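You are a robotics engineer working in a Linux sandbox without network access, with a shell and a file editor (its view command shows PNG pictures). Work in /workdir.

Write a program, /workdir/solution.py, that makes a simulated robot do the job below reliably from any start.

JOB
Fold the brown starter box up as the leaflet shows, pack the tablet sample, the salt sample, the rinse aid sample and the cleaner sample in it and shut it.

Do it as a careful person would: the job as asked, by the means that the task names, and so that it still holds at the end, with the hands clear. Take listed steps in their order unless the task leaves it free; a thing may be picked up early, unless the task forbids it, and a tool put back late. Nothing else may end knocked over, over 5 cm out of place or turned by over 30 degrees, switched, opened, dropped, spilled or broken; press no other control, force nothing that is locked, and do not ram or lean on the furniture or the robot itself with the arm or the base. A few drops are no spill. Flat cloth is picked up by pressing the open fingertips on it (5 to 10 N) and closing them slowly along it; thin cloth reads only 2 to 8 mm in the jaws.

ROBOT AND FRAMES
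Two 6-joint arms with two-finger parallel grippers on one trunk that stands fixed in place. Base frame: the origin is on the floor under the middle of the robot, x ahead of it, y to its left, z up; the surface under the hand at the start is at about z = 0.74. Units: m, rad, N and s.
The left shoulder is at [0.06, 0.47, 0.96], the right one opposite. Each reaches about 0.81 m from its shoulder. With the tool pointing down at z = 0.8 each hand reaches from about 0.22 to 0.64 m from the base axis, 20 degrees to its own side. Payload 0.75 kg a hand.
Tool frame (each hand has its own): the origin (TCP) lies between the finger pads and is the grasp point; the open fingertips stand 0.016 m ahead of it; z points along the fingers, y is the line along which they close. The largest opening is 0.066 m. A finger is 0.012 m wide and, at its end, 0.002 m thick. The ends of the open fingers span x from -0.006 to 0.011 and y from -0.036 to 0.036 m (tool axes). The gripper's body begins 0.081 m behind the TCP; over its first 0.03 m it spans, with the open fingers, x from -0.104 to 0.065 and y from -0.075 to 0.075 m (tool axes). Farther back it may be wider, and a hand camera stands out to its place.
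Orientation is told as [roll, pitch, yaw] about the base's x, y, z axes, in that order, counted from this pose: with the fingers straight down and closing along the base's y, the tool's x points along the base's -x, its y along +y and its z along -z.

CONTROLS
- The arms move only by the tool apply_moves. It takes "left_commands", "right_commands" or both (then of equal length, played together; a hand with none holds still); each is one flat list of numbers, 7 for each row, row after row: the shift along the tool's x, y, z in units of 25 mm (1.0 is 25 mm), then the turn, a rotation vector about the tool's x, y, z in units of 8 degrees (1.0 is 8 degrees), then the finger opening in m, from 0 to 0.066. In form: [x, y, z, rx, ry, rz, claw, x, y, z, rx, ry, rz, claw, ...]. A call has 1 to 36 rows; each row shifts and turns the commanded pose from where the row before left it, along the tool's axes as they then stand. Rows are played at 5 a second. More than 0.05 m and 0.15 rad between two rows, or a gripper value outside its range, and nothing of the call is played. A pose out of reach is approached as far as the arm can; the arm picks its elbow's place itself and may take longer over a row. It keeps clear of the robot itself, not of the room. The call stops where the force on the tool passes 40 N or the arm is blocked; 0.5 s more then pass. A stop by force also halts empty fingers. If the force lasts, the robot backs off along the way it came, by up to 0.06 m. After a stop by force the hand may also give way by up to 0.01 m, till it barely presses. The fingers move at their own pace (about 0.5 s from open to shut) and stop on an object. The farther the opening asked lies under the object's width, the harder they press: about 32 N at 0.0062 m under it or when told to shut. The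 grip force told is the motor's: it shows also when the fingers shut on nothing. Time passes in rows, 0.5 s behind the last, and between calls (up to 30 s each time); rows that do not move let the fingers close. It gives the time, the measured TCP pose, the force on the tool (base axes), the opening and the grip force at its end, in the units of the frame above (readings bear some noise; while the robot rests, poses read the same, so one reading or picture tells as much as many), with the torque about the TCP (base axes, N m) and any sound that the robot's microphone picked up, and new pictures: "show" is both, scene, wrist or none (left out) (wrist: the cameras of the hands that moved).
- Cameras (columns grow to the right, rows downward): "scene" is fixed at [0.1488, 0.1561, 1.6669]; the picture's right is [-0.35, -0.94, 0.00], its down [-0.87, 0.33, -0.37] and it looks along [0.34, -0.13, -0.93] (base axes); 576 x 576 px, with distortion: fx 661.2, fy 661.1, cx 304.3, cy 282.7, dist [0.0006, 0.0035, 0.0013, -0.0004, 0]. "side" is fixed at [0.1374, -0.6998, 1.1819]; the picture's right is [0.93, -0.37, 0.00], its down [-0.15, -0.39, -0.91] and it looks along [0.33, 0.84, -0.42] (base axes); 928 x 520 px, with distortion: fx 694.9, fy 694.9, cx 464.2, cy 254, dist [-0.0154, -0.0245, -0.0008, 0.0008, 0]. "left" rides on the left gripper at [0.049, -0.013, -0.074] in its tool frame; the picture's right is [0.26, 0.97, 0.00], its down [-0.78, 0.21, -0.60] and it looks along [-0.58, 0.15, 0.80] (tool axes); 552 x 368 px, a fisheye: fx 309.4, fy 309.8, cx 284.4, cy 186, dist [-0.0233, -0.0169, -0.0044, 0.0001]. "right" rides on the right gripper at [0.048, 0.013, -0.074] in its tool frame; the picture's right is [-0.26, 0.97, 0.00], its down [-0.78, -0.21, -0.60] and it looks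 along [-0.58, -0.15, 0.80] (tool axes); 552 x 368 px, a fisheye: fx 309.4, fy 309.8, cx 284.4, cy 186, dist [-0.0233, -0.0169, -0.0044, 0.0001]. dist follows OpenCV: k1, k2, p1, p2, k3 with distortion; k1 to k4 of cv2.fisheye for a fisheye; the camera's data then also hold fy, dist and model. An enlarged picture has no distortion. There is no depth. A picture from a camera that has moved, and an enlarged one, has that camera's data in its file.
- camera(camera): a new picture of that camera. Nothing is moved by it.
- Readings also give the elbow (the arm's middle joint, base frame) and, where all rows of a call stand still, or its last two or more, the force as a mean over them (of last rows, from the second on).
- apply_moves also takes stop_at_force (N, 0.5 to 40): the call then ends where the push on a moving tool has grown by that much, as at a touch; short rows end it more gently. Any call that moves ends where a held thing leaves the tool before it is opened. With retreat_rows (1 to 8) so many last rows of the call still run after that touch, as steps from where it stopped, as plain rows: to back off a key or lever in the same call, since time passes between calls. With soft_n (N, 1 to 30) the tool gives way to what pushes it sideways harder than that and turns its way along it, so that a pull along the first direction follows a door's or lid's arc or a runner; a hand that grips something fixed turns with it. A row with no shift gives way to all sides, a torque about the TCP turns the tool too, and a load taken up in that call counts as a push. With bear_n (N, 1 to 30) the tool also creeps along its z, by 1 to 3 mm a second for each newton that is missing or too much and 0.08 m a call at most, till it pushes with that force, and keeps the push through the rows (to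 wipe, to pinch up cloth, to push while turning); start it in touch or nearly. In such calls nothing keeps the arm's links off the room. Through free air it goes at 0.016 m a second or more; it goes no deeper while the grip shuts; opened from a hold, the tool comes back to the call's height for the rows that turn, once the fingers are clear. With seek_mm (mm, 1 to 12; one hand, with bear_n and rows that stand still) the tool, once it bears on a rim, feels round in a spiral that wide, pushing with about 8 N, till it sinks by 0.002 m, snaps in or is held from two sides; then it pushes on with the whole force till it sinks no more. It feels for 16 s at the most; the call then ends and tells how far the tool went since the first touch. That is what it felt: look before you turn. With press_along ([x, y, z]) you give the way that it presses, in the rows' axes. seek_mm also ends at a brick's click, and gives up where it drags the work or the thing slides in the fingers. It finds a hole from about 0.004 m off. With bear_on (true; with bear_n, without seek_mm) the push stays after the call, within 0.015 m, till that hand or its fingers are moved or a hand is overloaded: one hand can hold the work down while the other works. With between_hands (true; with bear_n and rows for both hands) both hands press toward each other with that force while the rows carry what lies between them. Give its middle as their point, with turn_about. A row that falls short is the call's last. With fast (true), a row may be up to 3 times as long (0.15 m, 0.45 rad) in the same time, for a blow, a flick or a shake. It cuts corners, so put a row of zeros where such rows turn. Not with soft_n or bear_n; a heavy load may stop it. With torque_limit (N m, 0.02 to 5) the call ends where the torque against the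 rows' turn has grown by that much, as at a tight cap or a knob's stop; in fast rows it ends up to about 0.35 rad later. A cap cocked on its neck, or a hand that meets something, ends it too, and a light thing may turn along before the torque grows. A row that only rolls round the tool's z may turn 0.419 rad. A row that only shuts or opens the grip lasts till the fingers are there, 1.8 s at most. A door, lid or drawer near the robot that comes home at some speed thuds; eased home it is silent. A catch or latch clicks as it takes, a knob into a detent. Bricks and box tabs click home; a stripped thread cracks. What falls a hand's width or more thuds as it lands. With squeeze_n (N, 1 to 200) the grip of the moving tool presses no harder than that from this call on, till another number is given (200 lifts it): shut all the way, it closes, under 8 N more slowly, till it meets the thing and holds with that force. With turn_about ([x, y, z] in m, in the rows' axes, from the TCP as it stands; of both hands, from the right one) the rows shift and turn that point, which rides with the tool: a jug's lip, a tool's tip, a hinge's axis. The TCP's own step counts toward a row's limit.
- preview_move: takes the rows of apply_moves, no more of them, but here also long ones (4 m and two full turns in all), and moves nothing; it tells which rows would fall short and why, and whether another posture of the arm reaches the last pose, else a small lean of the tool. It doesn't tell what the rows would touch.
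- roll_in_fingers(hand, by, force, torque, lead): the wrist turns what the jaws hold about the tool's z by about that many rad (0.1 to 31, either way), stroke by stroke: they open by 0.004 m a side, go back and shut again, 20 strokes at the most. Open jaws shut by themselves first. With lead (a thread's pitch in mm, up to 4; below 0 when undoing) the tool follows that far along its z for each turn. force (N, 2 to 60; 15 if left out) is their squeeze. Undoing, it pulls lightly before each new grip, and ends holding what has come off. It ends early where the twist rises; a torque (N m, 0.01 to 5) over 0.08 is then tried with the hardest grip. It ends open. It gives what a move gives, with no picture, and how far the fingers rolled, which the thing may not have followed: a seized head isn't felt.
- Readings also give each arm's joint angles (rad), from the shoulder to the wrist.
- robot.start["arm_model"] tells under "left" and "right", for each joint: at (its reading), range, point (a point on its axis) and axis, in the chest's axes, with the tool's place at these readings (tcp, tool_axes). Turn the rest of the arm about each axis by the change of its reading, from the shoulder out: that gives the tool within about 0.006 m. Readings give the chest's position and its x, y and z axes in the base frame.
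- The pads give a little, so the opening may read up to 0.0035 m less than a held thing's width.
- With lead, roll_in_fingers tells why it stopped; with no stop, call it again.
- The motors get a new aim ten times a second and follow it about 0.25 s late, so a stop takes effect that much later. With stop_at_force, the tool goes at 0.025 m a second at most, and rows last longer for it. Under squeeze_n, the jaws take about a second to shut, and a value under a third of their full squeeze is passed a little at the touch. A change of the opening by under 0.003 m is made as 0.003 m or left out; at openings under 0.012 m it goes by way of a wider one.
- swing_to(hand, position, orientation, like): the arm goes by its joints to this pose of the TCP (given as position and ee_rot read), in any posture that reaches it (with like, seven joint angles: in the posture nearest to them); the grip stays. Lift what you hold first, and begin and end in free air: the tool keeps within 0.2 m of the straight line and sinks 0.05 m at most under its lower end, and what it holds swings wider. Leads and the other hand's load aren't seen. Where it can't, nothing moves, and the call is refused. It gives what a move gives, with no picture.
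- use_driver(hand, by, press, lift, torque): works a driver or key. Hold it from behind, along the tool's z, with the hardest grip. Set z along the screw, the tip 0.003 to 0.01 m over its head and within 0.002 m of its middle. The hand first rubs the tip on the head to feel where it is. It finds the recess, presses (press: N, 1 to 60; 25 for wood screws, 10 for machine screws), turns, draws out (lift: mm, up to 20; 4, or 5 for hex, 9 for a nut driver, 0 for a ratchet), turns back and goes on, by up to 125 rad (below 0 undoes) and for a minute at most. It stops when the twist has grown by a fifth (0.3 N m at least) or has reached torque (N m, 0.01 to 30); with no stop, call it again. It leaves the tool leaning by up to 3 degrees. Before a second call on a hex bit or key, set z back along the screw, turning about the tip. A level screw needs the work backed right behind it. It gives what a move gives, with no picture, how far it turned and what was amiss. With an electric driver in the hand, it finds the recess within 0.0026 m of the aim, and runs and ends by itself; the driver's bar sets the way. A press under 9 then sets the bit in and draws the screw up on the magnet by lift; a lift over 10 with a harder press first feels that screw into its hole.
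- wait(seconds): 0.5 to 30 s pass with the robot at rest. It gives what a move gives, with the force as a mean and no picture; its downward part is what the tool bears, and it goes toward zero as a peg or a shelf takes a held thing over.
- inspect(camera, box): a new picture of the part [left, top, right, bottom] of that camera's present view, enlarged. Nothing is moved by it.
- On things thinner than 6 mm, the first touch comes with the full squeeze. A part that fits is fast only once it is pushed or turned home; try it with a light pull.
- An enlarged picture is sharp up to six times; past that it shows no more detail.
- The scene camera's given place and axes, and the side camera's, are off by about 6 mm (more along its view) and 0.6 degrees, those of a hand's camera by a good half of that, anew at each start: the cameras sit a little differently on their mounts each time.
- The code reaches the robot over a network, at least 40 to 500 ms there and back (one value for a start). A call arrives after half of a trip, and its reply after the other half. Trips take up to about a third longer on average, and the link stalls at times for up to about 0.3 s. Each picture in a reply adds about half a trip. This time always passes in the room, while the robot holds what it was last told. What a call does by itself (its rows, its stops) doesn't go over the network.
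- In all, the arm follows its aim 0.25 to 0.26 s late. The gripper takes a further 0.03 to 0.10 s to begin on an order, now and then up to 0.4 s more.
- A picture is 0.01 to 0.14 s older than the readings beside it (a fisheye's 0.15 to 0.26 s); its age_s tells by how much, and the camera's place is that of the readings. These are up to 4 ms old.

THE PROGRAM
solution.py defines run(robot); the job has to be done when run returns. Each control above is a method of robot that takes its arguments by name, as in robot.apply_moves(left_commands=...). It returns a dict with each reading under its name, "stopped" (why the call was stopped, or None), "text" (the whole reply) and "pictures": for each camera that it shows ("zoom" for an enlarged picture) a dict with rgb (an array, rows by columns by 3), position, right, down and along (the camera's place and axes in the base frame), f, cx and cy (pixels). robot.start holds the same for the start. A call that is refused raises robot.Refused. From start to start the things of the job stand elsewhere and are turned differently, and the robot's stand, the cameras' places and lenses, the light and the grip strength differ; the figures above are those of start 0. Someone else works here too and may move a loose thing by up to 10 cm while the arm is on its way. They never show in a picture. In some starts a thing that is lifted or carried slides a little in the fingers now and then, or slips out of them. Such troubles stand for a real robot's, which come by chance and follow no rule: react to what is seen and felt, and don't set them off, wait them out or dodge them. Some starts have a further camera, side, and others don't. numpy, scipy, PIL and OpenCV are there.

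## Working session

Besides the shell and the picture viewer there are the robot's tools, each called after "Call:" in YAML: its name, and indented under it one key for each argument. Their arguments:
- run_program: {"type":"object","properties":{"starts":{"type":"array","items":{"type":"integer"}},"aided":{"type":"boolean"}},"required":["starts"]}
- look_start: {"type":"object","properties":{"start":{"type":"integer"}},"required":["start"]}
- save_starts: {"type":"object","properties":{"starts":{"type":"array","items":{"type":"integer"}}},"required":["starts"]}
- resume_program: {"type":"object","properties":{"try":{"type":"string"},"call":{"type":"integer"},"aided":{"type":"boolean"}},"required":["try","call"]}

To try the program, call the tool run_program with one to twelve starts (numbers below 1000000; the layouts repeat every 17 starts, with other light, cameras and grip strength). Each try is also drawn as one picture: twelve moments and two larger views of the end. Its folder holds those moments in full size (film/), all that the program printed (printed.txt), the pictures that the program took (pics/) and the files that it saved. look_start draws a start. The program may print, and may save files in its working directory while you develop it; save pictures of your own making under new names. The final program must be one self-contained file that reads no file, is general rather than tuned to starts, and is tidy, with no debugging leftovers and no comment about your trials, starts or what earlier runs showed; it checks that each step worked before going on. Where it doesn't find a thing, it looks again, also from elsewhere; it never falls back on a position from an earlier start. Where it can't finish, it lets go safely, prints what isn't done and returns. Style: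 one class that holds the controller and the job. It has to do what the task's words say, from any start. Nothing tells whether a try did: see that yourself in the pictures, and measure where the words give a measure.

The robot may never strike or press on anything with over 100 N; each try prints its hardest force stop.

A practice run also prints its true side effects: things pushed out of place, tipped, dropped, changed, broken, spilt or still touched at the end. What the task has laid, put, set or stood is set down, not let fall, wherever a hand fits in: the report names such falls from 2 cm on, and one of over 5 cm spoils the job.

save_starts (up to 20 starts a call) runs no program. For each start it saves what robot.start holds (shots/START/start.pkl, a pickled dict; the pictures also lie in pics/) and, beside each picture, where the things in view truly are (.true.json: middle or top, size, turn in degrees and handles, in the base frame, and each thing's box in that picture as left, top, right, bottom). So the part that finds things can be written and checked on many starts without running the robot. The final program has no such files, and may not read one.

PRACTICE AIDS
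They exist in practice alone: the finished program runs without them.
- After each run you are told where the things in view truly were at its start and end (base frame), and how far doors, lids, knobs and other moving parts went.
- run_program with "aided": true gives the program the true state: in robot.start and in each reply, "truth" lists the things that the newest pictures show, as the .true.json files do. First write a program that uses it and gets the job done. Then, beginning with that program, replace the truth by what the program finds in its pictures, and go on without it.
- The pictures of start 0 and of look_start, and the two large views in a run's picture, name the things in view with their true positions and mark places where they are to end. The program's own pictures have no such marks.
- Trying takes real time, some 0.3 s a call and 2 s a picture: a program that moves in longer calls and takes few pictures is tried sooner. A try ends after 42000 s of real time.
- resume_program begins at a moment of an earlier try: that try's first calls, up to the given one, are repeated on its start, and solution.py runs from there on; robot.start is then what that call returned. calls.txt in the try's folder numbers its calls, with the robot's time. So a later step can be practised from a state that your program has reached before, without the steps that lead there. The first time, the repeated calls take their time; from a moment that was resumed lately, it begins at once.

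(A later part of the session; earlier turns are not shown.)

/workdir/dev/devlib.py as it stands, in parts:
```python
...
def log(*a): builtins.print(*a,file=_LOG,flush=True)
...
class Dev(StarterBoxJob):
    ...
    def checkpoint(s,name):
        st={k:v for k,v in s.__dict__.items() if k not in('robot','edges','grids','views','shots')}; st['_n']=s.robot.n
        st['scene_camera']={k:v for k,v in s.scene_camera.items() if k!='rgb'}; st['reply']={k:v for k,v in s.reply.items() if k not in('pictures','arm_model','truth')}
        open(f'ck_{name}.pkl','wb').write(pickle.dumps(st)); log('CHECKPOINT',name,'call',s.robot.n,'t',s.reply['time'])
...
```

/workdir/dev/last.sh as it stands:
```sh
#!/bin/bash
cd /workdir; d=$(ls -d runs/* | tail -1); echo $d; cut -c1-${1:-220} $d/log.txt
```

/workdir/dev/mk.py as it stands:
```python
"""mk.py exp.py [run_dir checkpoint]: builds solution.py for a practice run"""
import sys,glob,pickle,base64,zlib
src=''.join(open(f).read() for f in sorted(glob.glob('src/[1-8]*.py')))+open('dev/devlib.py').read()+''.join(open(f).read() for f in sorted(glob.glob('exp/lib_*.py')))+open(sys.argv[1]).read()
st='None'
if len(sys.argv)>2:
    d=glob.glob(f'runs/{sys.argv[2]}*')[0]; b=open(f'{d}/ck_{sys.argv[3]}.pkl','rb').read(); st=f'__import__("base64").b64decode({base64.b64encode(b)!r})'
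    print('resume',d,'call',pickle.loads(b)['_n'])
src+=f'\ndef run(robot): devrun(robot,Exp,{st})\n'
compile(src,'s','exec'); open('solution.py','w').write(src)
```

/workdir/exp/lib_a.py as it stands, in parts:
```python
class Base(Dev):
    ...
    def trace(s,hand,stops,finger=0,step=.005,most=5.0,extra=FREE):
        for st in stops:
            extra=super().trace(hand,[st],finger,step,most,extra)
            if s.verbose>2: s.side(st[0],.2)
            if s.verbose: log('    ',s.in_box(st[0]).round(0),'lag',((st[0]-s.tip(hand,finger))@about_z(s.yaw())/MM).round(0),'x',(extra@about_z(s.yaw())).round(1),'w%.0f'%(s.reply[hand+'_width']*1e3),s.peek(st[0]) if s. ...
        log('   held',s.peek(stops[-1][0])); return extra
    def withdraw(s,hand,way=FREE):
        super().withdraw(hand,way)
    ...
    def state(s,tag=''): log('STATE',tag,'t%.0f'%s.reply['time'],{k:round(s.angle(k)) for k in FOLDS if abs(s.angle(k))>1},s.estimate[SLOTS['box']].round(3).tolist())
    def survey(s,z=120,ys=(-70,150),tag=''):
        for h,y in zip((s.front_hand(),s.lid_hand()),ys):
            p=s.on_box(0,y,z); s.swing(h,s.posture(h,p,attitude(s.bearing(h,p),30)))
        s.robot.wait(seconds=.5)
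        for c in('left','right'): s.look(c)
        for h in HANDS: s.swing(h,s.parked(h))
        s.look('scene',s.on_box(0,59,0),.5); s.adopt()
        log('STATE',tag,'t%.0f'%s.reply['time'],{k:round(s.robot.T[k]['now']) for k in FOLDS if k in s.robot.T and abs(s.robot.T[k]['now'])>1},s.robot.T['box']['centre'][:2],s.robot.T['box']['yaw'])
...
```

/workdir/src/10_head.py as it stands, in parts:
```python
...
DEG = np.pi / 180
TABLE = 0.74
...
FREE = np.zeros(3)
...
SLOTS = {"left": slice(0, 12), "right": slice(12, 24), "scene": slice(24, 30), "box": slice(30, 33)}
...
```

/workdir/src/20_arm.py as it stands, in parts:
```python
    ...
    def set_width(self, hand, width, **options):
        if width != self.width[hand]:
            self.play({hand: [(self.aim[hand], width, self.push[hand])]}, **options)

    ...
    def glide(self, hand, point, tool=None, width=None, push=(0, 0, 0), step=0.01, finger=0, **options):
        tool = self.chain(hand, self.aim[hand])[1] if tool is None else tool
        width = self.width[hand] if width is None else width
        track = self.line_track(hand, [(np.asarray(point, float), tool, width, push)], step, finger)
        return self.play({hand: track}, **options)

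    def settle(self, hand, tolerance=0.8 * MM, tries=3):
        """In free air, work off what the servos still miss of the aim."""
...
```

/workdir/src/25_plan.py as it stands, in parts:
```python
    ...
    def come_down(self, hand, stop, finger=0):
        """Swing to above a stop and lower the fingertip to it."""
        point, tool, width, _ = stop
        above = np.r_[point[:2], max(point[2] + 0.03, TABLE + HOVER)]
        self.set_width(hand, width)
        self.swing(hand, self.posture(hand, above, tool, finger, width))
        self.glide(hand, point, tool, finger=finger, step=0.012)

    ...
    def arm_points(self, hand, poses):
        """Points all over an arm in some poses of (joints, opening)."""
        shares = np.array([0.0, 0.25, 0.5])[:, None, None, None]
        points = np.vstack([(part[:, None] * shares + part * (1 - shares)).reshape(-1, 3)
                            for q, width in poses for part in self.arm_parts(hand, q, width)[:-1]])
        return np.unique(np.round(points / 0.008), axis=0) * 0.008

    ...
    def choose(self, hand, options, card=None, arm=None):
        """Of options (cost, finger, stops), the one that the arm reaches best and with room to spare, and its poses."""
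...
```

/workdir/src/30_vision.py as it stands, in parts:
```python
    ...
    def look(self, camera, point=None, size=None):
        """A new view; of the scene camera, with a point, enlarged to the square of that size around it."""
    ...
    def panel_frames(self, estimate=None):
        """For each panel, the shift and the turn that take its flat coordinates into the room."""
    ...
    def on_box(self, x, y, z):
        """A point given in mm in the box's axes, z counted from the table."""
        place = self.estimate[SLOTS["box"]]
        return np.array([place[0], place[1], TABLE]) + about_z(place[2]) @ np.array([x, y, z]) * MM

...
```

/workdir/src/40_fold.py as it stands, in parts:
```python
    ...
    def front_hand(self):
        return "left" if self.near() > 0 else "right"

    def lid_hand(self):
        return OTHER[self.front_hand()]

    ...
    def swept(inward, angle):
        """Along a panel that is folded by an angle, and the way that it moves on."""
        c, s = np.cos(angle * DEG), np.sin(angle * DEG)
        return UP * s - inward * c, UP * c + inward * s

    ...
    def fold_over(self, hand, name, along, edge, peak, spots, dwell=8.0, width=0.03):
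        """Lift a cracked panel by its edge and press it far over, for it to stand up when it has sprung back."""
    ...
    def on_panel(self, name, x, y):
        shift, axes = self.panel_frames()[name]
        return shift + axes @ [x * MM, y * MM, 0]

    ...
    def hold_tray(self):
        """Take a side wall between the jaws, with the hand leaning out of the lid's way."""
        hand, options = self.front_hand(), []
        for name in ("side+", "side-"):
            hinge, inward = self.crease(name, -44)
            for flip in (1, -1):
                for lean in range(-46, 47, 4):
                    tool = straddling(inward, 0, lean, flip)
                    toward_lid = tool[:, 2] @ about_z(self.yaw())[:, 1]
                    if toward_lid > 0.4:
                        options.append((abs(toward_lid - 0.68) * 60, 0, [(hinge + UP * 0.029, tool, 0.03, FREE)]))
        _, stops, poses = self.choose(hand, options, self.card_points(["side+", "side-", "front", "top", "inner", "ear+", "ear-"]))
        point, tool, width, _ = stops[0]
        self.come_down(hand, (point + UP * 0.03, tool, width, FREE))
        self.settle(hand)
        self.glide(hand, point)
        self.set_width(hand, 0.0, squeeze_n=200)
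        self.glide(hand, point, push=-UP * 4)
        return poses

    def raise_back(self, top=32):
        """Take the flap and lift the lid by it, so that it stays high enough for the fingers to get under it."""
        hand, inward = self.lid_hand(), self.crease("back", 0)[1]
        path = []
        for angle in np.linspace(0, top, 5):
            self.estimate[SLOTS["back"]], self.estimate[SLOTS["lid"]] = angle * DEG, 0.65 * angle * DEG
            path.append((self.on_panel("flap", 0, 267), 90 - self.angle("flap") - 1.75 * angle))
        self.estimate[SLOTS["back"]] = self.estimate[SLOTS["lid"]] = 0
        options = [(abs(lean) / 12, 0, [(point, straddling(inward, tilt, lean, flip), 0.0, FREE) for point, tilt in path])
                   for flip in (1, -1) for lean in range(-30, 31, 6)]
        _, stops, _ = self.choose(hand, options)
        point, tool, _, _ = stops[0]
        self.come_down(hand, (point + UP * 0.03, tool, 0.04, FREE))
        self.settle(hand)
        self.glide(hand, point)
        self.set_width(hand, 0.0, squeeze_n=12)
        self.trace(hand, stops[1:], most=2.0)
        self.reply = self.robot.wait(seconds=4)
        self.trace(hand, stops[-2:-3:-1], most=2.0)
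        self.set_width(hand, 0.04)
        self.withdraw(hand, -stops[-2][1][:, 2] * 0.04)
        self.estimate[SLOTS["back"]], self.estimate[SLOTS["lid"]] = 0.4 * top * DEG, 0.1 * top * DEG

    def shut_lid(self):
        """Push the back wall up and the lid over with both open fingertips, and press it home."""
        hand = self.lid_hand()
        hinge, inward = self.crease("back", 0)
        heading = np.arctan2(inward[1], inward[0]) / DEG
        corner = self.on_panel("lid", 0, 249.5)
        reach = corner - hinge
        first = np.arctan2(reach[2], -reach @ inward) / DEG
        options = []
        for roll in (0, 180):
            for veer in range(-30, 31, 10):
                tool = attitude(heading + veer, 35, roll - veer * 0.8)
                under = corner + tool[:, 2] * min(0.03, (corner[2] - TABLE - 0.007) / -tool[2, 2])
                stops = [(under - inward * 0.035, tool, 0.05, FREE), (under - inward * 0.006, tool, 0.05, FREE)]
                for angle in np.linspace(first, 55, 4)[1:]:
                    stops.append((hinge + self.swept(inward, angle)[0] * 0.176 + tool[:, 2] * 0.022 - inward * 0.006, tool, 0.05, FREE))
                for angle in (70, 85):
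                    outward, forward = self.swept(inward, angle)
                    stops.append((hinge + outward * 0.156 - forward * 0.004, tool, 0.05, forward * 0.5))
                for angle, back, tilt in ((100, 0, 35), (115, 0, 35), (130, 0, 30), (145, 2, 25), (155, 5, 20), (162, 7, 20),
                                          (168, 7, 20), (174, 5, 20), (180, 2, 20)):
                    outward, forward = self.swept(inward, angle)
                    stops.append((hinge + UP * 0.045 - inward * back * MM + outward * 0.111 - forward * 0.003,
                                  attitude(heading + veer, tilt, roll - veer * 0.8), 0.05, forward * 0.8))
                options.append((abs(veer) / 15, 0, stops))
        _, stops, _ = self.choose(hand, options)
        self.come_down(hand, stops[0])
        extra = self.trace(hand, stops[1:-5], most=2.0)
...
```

```bash
cd /workdir; python3 - <<'EOF'
s=open('src/40_fold.py').read()
a=s.index("    def raise_back("); b=s.index("    def shut_lid(")
s=s[:a]+'''    def raise_back(self, arm, top=56):
        """Lift the lid by a wing, which turns between the pads, till the back wall's crease has given way."""
        hand, options, kept = self.lid_hand(), [], self.estimate.copy()
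        for name, sign in (("wing+", 1), ("wing-", -1)):
            path = []
            for angle in np.linspace(0, top, 8):
                self.estimate[SLOTS["back"]], self.estimate[SLOTS["lid"]] = angle * DEG, 0.2 * angle * DEG
                axes = self.panel_frames()[name][1]
                path.append((self.on_panel(name, sign * 103, 170), axes[:, 0] * -sign, axes[:, 1], axes[:, 2], angle))
            for flip in (1, -1):
                for slip in (0.8, 0.9, 1.0):
                    stops = []
                    for point, root, along, normal, angle in path:
                        lean = (10 + slip * angle) * DEG
                        way = root * np.cos(lean) - along * np.sin(lean)
                        stops.append((point, np.stack([np.cross(normal * flip, way), normal * flip, way], 1), 0.0, along * 1.0))
                    options.append((abs(slip - 0.8) * 10, 0, stops))
        self.estimate = kept
        _, stops, _ = self.choose(hand, options, None, arm)
        point, tool, _, _ = stops[0]
        self.come_down(hand, (point - tool[:, 2] * 0.03, tool, 0.04, FREE))
        self.settle(hand)
        self.glide(hand, point)
        self.set_width(hand, 0.0, squeeze_n=8)
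        self.trace(hand, stops[1:], most=2.0)
        self.reply = self.robot.wait(seconds=4)
        self.trace(hand, [(point, tool, width, FREE) for point, tool, width, _ in stops[-2:-4:-1]], most=1.0)
        self.set_width(hand, 0.04)
        self.withdraw(hand, -stops[-3][1][:, 2] * 0.04)
        self.estimate[SLOTS["back"]], self.estimate[SLOTS["lid"]] = 0.45 * top * DEG, 0

'''+s[b:]
a=s.index("                under = corner + tool"); b=s.index("                for angle, back, tilt in (")
s=s[:a]+'''                under = corner + tool[:, 2] * min(0.036, (corner[2] - TABLE - 0.007) / -tool[2, 2])
                stops = [(under - inward * 0.035, tool, 0.05, FREE), (under - inward * 0.009, tool, 0.05, FREE)]
                for angle, deep in zip(np.linspace(first, 55, 4)[1:], (0.034, 0.032, 0.03)):
                    stops.append((hinge + self.swept(inward, angle)[0] * 0.178 + tool[:, 2] * deep - inward * 0.008, tool, 0.05, FREE))
                for angle, radius in ((70, 0.15), (85, 0.152)):
                    outward, forward = self.swept(inward, angle)
                    stops.append((hinge + outward * radius - forward * 0.004, tool, 0.05, forward * 0.5))
'''+s[b:]
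open('src/40_fold.py','w').write(s)
EOF
cat > exp/f9.py <<'EOF'
class Exp(Base):
    def note_lid(s): s.checkpoint('half')
    def main(s):
        F,B=s.front_hand(),s.lid_hand()
        s.verbose=2; s.only=('wing+','wing-','flap','lid','back')
        poses=s.hold_tray(); s.raise_back(s.arm_points(F,poses)); s.state(); s.look('scene',s.on_box(0,59,0),.5); s.checkpoint('back')
        s.shut_lid(); s.survey(); s.checkpoint('shut')
EOF
python3 dev/mk.py exp/f9.py 046 wings
```

```text
resume runs/046_start3 call 884
```

Call:
resume_program:
  try: "046_start3"
  call: 884
  aided: true

```text
start 3: the program ran to its end; ended at 1483 s after 97 calls; force stops 0; side effects: none; picture: runs/048_start3/film.png
truly, at the start (base frame, m): brown starter box middle [0.395, -0.025, 0.741], turned 179.0 degrees; tablet sample middle [0.606, -0.083, 0.749], turned 175.0 degrees; brown starter box inside top [0.395, -0.026, 0.743], turned 179.0 degrees; salt sample middle [0.604, 0.042, 0.749], turned -166.0 degrees; rinse aid sample middle [0.677, -0.167, 0.749], turned -104.0 degrees; cleaner sample middle [0.595, -0.258, 0.749], turned 136.0 degrees; brown starter box front wall middle [0.396, 0.07, 0.741], turned to -0.0 degrees (shut 90.0, open 0.0); brown starter box wall top middle [0.396, 0.096, 0.741], turned to -0.0 degrees (shut 90.0, open 0.0); brown starter box right front ear middle [0.282, 0.074, 0.741], turned to -0.0 degrees (shut 90.0, open 0.0); brown starter box lid middle [0.392, -0.208, 0.741], turned to -0.0 degrees (shut 90.0, open 0.0); brown starter box inner wall middle [0.397, 0.121, 0.741], turned to 0.0 degrees (shut 90.0, open 0.0); brown starter box right side middle [0.28, -0.023, 0.741], turned to 0.0 degrees (shut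 90.0, open 0.0); brown starter box lid flap middle [0.391, -0.292, 0.741], turned to 0.0 degrees (shut 90.0, open 0.0); brown starter box right lid wing middle [0.288, -0.209, 0.741], turned to 0.0 degrees (shut 90.0, open 0.0); brown starter box back wall middle [0.393, -0.119, 0.741], turned to -0.0 degrees (shut 90.0, open 0.0); brass hose adapter middle [0.358, 0.212, 0.759], turned -90.0 degrees
truly, at the end (base frame, m): brown starter box middle [0.399, 0.077, 0.741], turned 179.0 degrees; tablet sample middle [0.606, -0.083, 0.749], turned 175.0 degrees; brown starter box inside top [0.399, 0.075, 0.743], turned 179.0 degrees; salt sample middle [0.604, 0.042, 0.749], turned -166.0 degrees; rinse aid sample middle [0.677, -0.167, 0.749], turned -104.0 degrees; cleaner sample middle [0.595, -0.258, 0.749], turned 136.0 degrees; green flow restrictor middle [0.353, 0.33, 0.746], turned -90.0 degrees; inlet valve body middle [0.452, 0.44, 0.765], turned -90.0 degrees; yellow strainer middle [0.348, 0.275, 0.75], turned -90.0 degrees; orange coil middle [0.446, 0.311, 0.755], turned -95.0 degrees; bamboo tray middle [0.423, -0.563, 0.751], turned -90.0 degrees; steel plunger middle [0.433, 0.588, 0.765], turned -90.0 degrees; brass hose adapter middle [0.358, 0.214, 0.759], turned -89.0 degrees; plunger block middle [0.433, 0.61, 0.748], turned -90.0 degrees; blue coil middle [0.446, 0.229, 0.755], turned -83.0 degrees; brown starter box right front ear middle [0.338, 0.147, 0.764], turned to 89.6 degrees (shut 90.0, open 0.0)
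truly, parts that move: brown starter box front wall turns from 90 (shut) to 0 (open) degrees: -0 at the start, -0 to 89.5 on the way, 89.4 at the end; brown starter box wall top turns from 90 (shut) to 0 (open) degrees: -0 at the start, -0 to 81.4 on the way, 81.4 at the end; brown starter box right front ear turns from 90 (shut) to 0 (open) degrees: -0 at the start, -0 to 89.6 on the way, 89.6 at the end; brown starter box lid turns from 90 (shut) to 0 (open) degrees: -0 at the start, -1.5 to 93.4 on the way, 54.1 at the end; brown starter box inner wall turns from 90 (shut) to 0 (open) degrees: 0 at the start, 0 to 99 on the way, 97.6 at the end; brown starter box right side turns from 90 (shut) to 0 (open) degrees: 0 at the start, 0 to 90.5 on the way, 89.4 at the end; brown starter box lid flap turns from 90 (shut) to 0 (open) degrees: 0 at the start, -56 to 88.6 on the way, -8.1 at the end; brown starter box right lid wing turns from 90 (shut) to 0 (open) degrees: 0 at the start, 0 to 162 on the way, 95.7 at the end
```

```bash
cd /workdir; dev/last.sh 200
```

```text
runs/048_start3
  choice left cost 1 lacks [0. 0. 0. 0.] at [ 92. -44.  30.] z [-0.    0.67 -0.74] q [-45.  28. 123. -97.  28. 134.]
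  choice right cost 1 lacks [0. 0. 0. 0.] at [ 85. 170.  17.] z [ 0.12 -0.17 -0.98] q [ 48.  31. 106.  18.  42. -54.]
     [ 85. 166.  32.] lag [ 0. -2.  4.] x [0.2 0.1 1.6] w2 {'wing+': 96, 'flap': 89, 'back': 8}
     [ 85. 160.  47.] lag [-0. -2.  1.] x [-0.1 -0.4  1.7] w2 {'wing+': 96, 'lid': 2, 'flap': 89, 'back': 15}
     [ 85. 152.  59.] lag [ 0. -2. -0.] x [-0.4 -1.2  1.1] w2 {'wing+': 96, 'lid': 5, 'flap': 89, 'back': 22}
     [ 85. 142.  71.] lag [ 2. -3. -0.] x [-0.4 -1.7  0.8] w2 {'wing+': 96, 'lid': 10, 'flap': 89, 'back': 26}
     [ 85. 130.  81.] lag [ 3. -1. -2.] x [-0.3 -2.  -0.1] w2 {'wing+': 96, 'lid': 8, 'flap': 89, 'back': 37}
     [ 85. 117.  89.] lag [ 2. -1. -2.] x [-0.1 -1.9 -0.7] w2 {'wing+': 96, 'lid': 8, 'flap': 89, 'back': 46}
     [ 85. 103.  94.] lag [ 2. -1. -2.] x [ 0.  -1.7 -1.1] w2 {'wing+': 96, 'lid': 8, 'flap': 89, 'back': 54}
   held {'wing+': 96, 'lid': 8, 'flap': 89, 'back': 54}
     [ 85. 117.  89.] lag [ 2.  0. -1.] x [ 0.3  0.2 -0.2] w2 {'wing+': 96, 'lid': 10, 'flap': 89, 'back': 45}
     [ 85. 130.  81.] lag [ 1. -1. -1.] x [ 0.4  0.2 -0.5] w2 {'wing+': 96, 'lid': 8, 'flap': 89, 'back': 37}
   held {'wing+': 96, 'lid': 8, 'flap': 89, 'back': 37}
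STATE  t1424 {'front': 89, 'top': 80, 'inner': 99, 'back': 25, 'flap': 89, 'side+': 90, 'ear+': 90, 'rear+': 82, 'wing+': 97, 'side-': 89, 'ear-': 90, 'rear-': 78, 'wing-': 101} [0.392, 0.042, 3.142]
CHECKPOINT back call 925 t 1424.3
  choice right cost 0 lacks [0. 0. 0. 0.] at [ -0. 247.  48.] z [ 0.   -0.57 -0.82] q [  23.   25.  118.   59.   38. -116.]
     [ -0. 221.  48.] lag [ 10. -15.   2.] x [ 0.1 -1.9 -0.6] w51 {'flap': 89, 'wing+': 96, 'wing-': 101}
     [ -0. 206.  76.] lag [ 13. -13.  -4.] x [ 0.  -1.6 -1.1] w50 {'flap': 89, 'lid': 10, 'wing+': 96, 'wing-': 101}
     [ -0. 187. 101.] lag [ 13. -10.  -5.] x [ 0.2 -1.5 -1.3] w50 {'flap': 89, 'lid': 21, 'wing+': 96, 'wing-': 101}
     [ -0. 164. 123.] lag [10. -5. -4.] x [ 0.6 -1.3 -1.4] w50 {'flap': 89, 'lid': 32, 'wing+': 96, 'wing-': 101}
     [ -0. 127. 141.] lag [-8.  5.  4.] x [ 0.2 -0.3 -0.2] w50 {'flap': 89, 'lid': 31, 'wing+': 96, 'wing-': 101}
     [ -0.  89. 153.] lag [-2.  2.  1.] x [0.3 0.2 0.2] w50 {'flap': 89, 'lid': 34, 'wing+': 96, 'wing-': 101}
     [ -0.  55. 156.] lag [-2.  2. -1.] x [0.1 0.3 0.1] w50 {'flap': 89, 'lid': 35, 'wing+': 96, 'wing-': 101}
     [ -0.  27. 148.] lag [-1.  1. -0.] x [0.2 0.5 0.1] w51 {'flap': 89, 'lid': 35, 'wing+': 96, 'wing-': 101}
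     [ -0.   2. 133.] lag [-1.  0. -1.] x [-0.1  0.1 -0.3] w51 {'flap': 89, 'lid': 37, 'wing+': 96, 'wing-': 101}
     [  0. -16. 113.] lag [ 0.  0. -1.] x [-0.1  0.  -0.4] w51 {'flap': 89, 'lid': 52, 'wing+': 96, 'wing-': 101}
   held {'flap': 89, 'lid': 52, 'wing+': 96, 'wing-': 101}
CHECKPOINT half call 953 t 1456.7
     [  2. -11.  96.] lag [ 1.  0. -0.] x [ 0.   0.2 -0.4] w51 {'lid': 59, 'flap': 89, 'wing+': 96, 'wing-': 101, 'back': 90}
     [  2. -14.  84.] lag [ 1. -0.  0.] x [ 0.   0.2 -0.4] w51 {'lid': 66, 'flap': 89, 'wing+': 96, 'wing-': 101, 'back': 90}
     [  2. -17.  73.] lag [ 1. -0. -1.] x [ 0.1  0.1 -0.7] w51 {'lid': 73, 'flap': 89, 'wing+': 96, 'wing-': 101, 'back': 90}
     [  2. -22.  61.] lag [  4.   2. -13.] x [-0.1 -0.6 -2.9] w51 {'lid': 73, 'flap': 88, 'wing+': 96, 'wing-': 101, 'back': 91}
     [  2. -25.  49.] lag [ 3.  1. -4.] x [ 0.4 -0.  -3. ] w51 {'lid': 87, 'flap': 22, 'wing+': 96, 'wing-': 101, 'back': 91}
   held {'lid': 87, 'flap': 20, 'wing+': 96, 'wing-': 101, 'back': 91}
     [  2. -25.  49.] lag [ 3.  1. -3.] x [ 0.5  0.7 -0.2] w51 {'lid': 87, 'flap': 15, 'wing+': 96, 'wing-': 101, 'back': 90}
     [  2. -25.  49.] lag [ 3.  1. -2.] x [ 1.1  1.3 -0.4] w50 {'lid': 88, 'flap': 6, 'wing+': 96, 'wing-': 101, 'back': 90}
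   held {'lid': 88, 'flap': 5, 'wing+': 96, 'wing-': 101, 'back': 90}
STATE  t1483 {'front': 89, 'top': 81, 'inner': 98, 'back': 51, 'lid': 54, 'flap': -8, 'side+': 89, 'ear+': 90, 'rear+': 90, 'wing+': 96, 'side-': 89, 'ear-': 90, 'wing-': 101} [0.399, 0.077] 179.0
CHECKPOINT shut call 981 t 1482.8
```

```bash
cd /workdir; sed -i 's/self.glide(hand, point, push=-UP \* 4)/self.glide(hand, point, push=-UP * 9)/' src/40_fold.py
cat > exp/f9.py <<'EOF'
class Exp(Base):
    def note_lid(s): s.checkpoint('half'); log(s.robot.T['box'])
    def main(s):
        F,B=s.front_hand(),s.lid_hand()
        s.verbose=0; s.only=('wing+','wing-','flap','lid','back')
        s.fold_over(B,'flap',0,s.on_panel('flap',0,286),182,[(abs(x)/10+abs(y-180)/15,(x,y)) for x in(-25,0,25) for y in(130,145,160,175)],12); s.state()
        poses=s.hold_tray(); s.raise_back(s.arm_points(F,poses)); s.state(); s.look('scene',s.on_box(0,59,0),.5); s.checkpoint('back')
        s.verbose=2; s.shut_lid(); s.survey(); s.checkpoint('shut')
EOF
python3 dev/mk.py exp/f9.py 046 wings
```

```text
resume runs/046_start3 call 884
```

Call:
resume_program:
  try: "046_start3"
  call: 884
  aided: true

```text
start 3: the program ran to its end; ended at 1527 s after 112 calls; force stops 0; side effects: none; picture: runs/049_start3/film.png
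truly, at the start (base frame, m): brown starter box middle [0.395, -0.025, 0.741], turned 179.0 degrees; tablet sample middle [0.606, -0.083, 0.749], turned 175.0 degrees; brown starter box inside top [0.395, -0.026, 0.743], turned 179.0 degrees; salt sample middle [0.604, 0.042, 0.749], turned -166.0 degrees; rinse aid sample middle [0.677, -0.167, 0.749], turned -104.0 degrees; cleaner sample middle [0.595, -0.258, 0.749], turned 136.0 degrees; brown starter box front wall middle [0.396, 0.07, 0.741], turned to -0.0 degrees (shut 90.0, open 0.0); brown starter box wall top middle [0.396, 0.096, 0.741], turned to -0.0 degrees (shut 90.0, open 0.0); brown starter box right front ear middle [0.282, 0.074, 0.741], turned to -0.0 degrees (shut 90.0, open 0.0); brown starter box lid middle [0.392, -0.208, 0.741], turned to -0.0 degrees (shut 90.0, open 0.0); brown starter box inner wall middle [0.397, 0.121, 0.741], turned to 0.0 degrees (shut 90.0, open 0.0); brown starter box right side middle [0.28, -0.023, 0.741], turned to 0.0 degrees (shut 90.0, open 0.0); brown starter box lid flap middle [0.391, -0.292, 0.741], turned to 0.0 degrees (shut 90.0, open 0.0); brown starter box right lid wing middle [0.288, -0.209, 0.741], turned to 0.0 degrees (shut 90.0, open 0.0); brown starter box back wall middle [0.393, -0.119, 0.741], turned to -0.0 degrees (shut 90.0, open 0.0); brass hose adapter middle [0.358, 0.212, 0.759], turned -90.0 degrees
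truly, at the end (base frame, m): brown starter box middle [0.4, 0.091, 0.741], turned 179.0 degrees; tablet sample middle [0.606, -0.083, 0.749], turned 175.0 degrees; brown starter box inside top [0.4, 0.09, 0.743], turned 179.0 degrees; salt sample middle [0.604, 0.042, 0.749], turned -166.0 degrees; rinse aid sample middle [0.677, -0.167, 0.749], turned -104.0 degrees; cleaner sample middle [0.595, -0.258, 0.749], turned 136.0 degrees; green flow restrictor middle [0.353, 0.33, 0.746], turned -90.0 degrees; inlet valve body middle [0.452, 0.44, 0.765], turned -90.0 degrees; yellow strainer middle [0.348, 0.275, 0.75], turned -90.0 degrees; orange coil middle [0.446, 0.311, 0.755], turned -95.0 degrees; bamboo tray middle [0.423, -0.563, 0.751], turned -90.0 degrees; steel plunger middle [0.433, 0.588, 0.765], turned -90.0 degrees; brass hose adapter middle [0.358, 0.214, 0.759], turned -89.0 degrees; plunger block middle [0.433, 0.61, 0.748], turned -90.0 degrees; blue coil middle [0.446, 0.229, 0.755], turned -83.0 degrees; brown starter box right front ear middle [0.338, 0.161, 0.764], turned to 89.6 degrees (shut 90.0, open 0.0)
truly, parts that move: brown starter box front wall turns from 90 (shut) to 0 (open) degrees: -0 at the start, -0 to 89.4 on the way, 89.4 at the end; brown starter box wall top turns from 90 (shut) to 0 (open) degrees: -0 at the start, -0 to 82.3 on the way, 82.3 at the end; brown starter box right front ear turns from 90 (shut) to 0 (open) degrees: -0 at the start, -0 to 89.6 on the way, 89.6 at the end; brown starter box lid turns from 90 (shut) to 0 (open) degrees: -0 at the start, -1.5 to 96.1 on the way, 55.7 at the end; brown starter box inner wall turns from 90 (shut) to 0 (open) degrees: 0 at the start, 0 to 98.9 on the way, 96.7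 at the end; brown starter box right side turns from 90 (shut) to 0 (open) degrees: 0 at the start, 0 to 90.5 on the way, 89.8 at the end; brown starter box lid flap turns from 90 (shut) to 0 (open) degrees: 0 at the start, -70.9 to 172 on the way, -9.3 at the end; brown starter box right lid wing turns from 90 (shut) to 0 (open) degrees: 0 at the start, 0 to 96.8 on the way, 95.5 at the end
```

```bash
cd /workdir; dev/last.sh 200
```

```text
runs/049_start3
  choice right cost 0 lacks [0. 0. 0. 0.] at [  0. 257.  27.] z [ 0.   -0.47 -0.88] q [ 26.  27. 115.  48.  35. -13.]
  choice left cost 6 lacks [0. 0. 0. 0.] at [ -0. 160.   7.] z [ 0.01  0.71 -0.71] q [-53.  61.  60. -53.  33.  77.]
   held {'flap': 172, 'wing-': 101, 'wing+': 97}
STATE  t1427 {'front': 89, 'top': 80, 'inner': 99, 'flap': 104, 'side+': 90, 'ear+': 90, 'rear+': 82, 'wing+': 97, 'side-': 89, 'ear-': 90, 'rear-': 78, 'wing-': 101} [0.393, 0.042, 3.142]
  choice left cost 1 lacks [0. 0. 0. 0.] at [ 92. -44.  30.] z [-0.    0.67 -0.74] q [-45.  29. 122. -96.  28. 134.]
  choice right cost 1 lacks [0. 0. 0. 0.] at [ 85. 170.  17.] z [ 0.11 -0.17 -0.98] q [ 48.  31. 106.  18.  42. -54.]
   held {'wing+': 96, 'lid': 5, 'flap': 104, 'back': 56}
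   held {'wing+': 95, 'lid': 8, 'flap': 104, 'back': 38}
STATE  t1468 {'front': 89, 'top': 80, 'inner': 99, 'back': 25, 'flap': 104, 'side+': 90, 'ear+': 90, 'rear+': 82, 'wing+': 97, 'side-': 89, 'ear-': 90, 'rear-': 78, 'wing-': 101} [0.393, 0.042, 3.142]
CHECKPOINT back call 940 t 1468.4
  choice right cost 0 lacks [0. 0. 0. 0.] at [ -0. 247.  48.] z [ 0.   -0.57 -0.82] q [ 23.  26. 118.  60.  38.  63.]
     [ -0. 221.  48.] lag [  7. -12.   2.] x [-0.2 -1.9 -0.7] w51 {'flap': 104, 'wing-': 101, 'wing+': 95}
     [ -0. 206.  76.] lag [-2.  4.  0.] x [ 0.1 -0.8  0. ] w50 {'flap': 104, 'lid': 5, 'wing+': 95, 'wing-': 101}
     [ -0. 187. 101.] lag [-2.  3.  1.] x [ 0.2 -0.1  0.7] w51 {'flap': 104, 'lid': 5, 'wing+': 95, 'wing-': 101}
     [ -0. 164. 123.] lag [-0.  1.  1.] x [0.3 0.2 1.1] w51 {'flap': 104, 'lid': 7, 'wing+': 95, 'wing-': 101}
     [ -0. 127. 141.] lag [-1.  2. -1.] x [0.3 0.4 0.8] w51 {'flap': 104, 'lid': 8, 'wing+': 95, 'wing-': 101}
     [ -0.  89. 153.] lag [-1.  1. -2.] x [0.2 0.4 0.5] w51 {'flap': 104, 'lid': 8, 'wing+': 95, 'wing-': 101}
     [ -0.  55. 156.] lag [-2.  1. -1.] x [-0.3  0.   0.1] w51 {'flap': 104, 'lid': 10, 'wing+': 95, 'wing-': 101}
     [ -0.  27. 148.] lag [ 2. -1.  0.] x [-0.1 -0.   0.1] w50 {'flap': 104, 'lid': 23, 'wing+': 95, 'wing-': 101}
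     [ -0.   2. 133.] lag [ 2. -1. -1.] x [-0.  -0.2 -0.1] w50 {'flap': 104, 'lid': 38, 'wing+': 95, 'wing-': 101}
     [  0. -16. 113.] lag [ 0. -0. -0.] x [-0.  -0.2 -0.2] w50 {'flap': 104, 'lid': 52, 'wing+': 95, 'wing-': 101}
   held {'flap': 104, 'lid': 52, 'wing+': 95, 'wing-': 101}
CHECKPOINT half call 968 t 1500.3
{'name': 'brown starter box', 'centre': [0.393, 0.071, 0.741], 'size': [0.183, 0.143, 0.003], 'yaw': 177.0, 'tilt': 0, 'foot_top_z': [0.74, 0.743]}
     [-0.  6. 96.] lag [-1.  1. -1.] x [-0.  -0.1 -0.2] w51 {'lid': 54, 'flap': 85, 'wing+': 95, 'wing-': 101, 'back': 90}
     [-0.  3. 84.] lag [-1.  1. -1.] x [-0.2 -0.3 -0.6] w50 {'lid': 62, 'flap': 85, 'wing+': 95, 'wing-': 101, 'back': 90}
     [ 0. -0. 73.] lag [-1.  1. -0.] x [-0.1  0.  -0.5] w50 {'lid': 70, 'flap': 85, 'wing+': 95, 'back': 90, 'wing-': 101}
     [ 0. -5. 61.] lag [ 2.  1. -8.] x [-0.3 -0.6 -2.2] w50 {'lid': 73, 'flap': 85, 'back': 91, 'wing+': 95, 'wing-': 101}
     [ 0. -8. 49.] lag [  6.   6. -19.] x [-0.1 -0.4 -3. ] w51 {'lid': 73, 'flap': 85, 'back': 91, 'wing+': 95, 'wing-': 101}
   held {'lid': 73, 'flap': 84, 'back': 91, 'wing+': 95, 'wing-': 101}
     [ 0. -8. 49.] lag [  6.   6. -19.] x [ 0.2 -0.1 -2. ] w51 {'lid': 74, 'flap': 84, 'back': 91, 'wing+': 95, 'wing-': 101}
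     [ 0. -8. 49.] lag [ 5.  1. -1.] x [ 0.9  1.1 -1.4] w50 {'lid': 90, 'back': 89, 'wing+': 95, 'wing-': 101}
   held {'lid': 90, 'back': 88, 'flap': -6, 'wing+': 95, 'wing-': 101}
STATE  t1527 {'front': 89, 'top': 82, 'inner': 97, 'back': 52, 'lid': 56, 'flap': -9, 'side+': 90, 'ear+': 90, 'rear+': 89, 'wing+': 96, 'side-': 89, 'ear-': 90, 'rear-': 89, 'wing-': 101} [0.4, 0.091
CHECKPOINT shut call 996 t 1526.8
```

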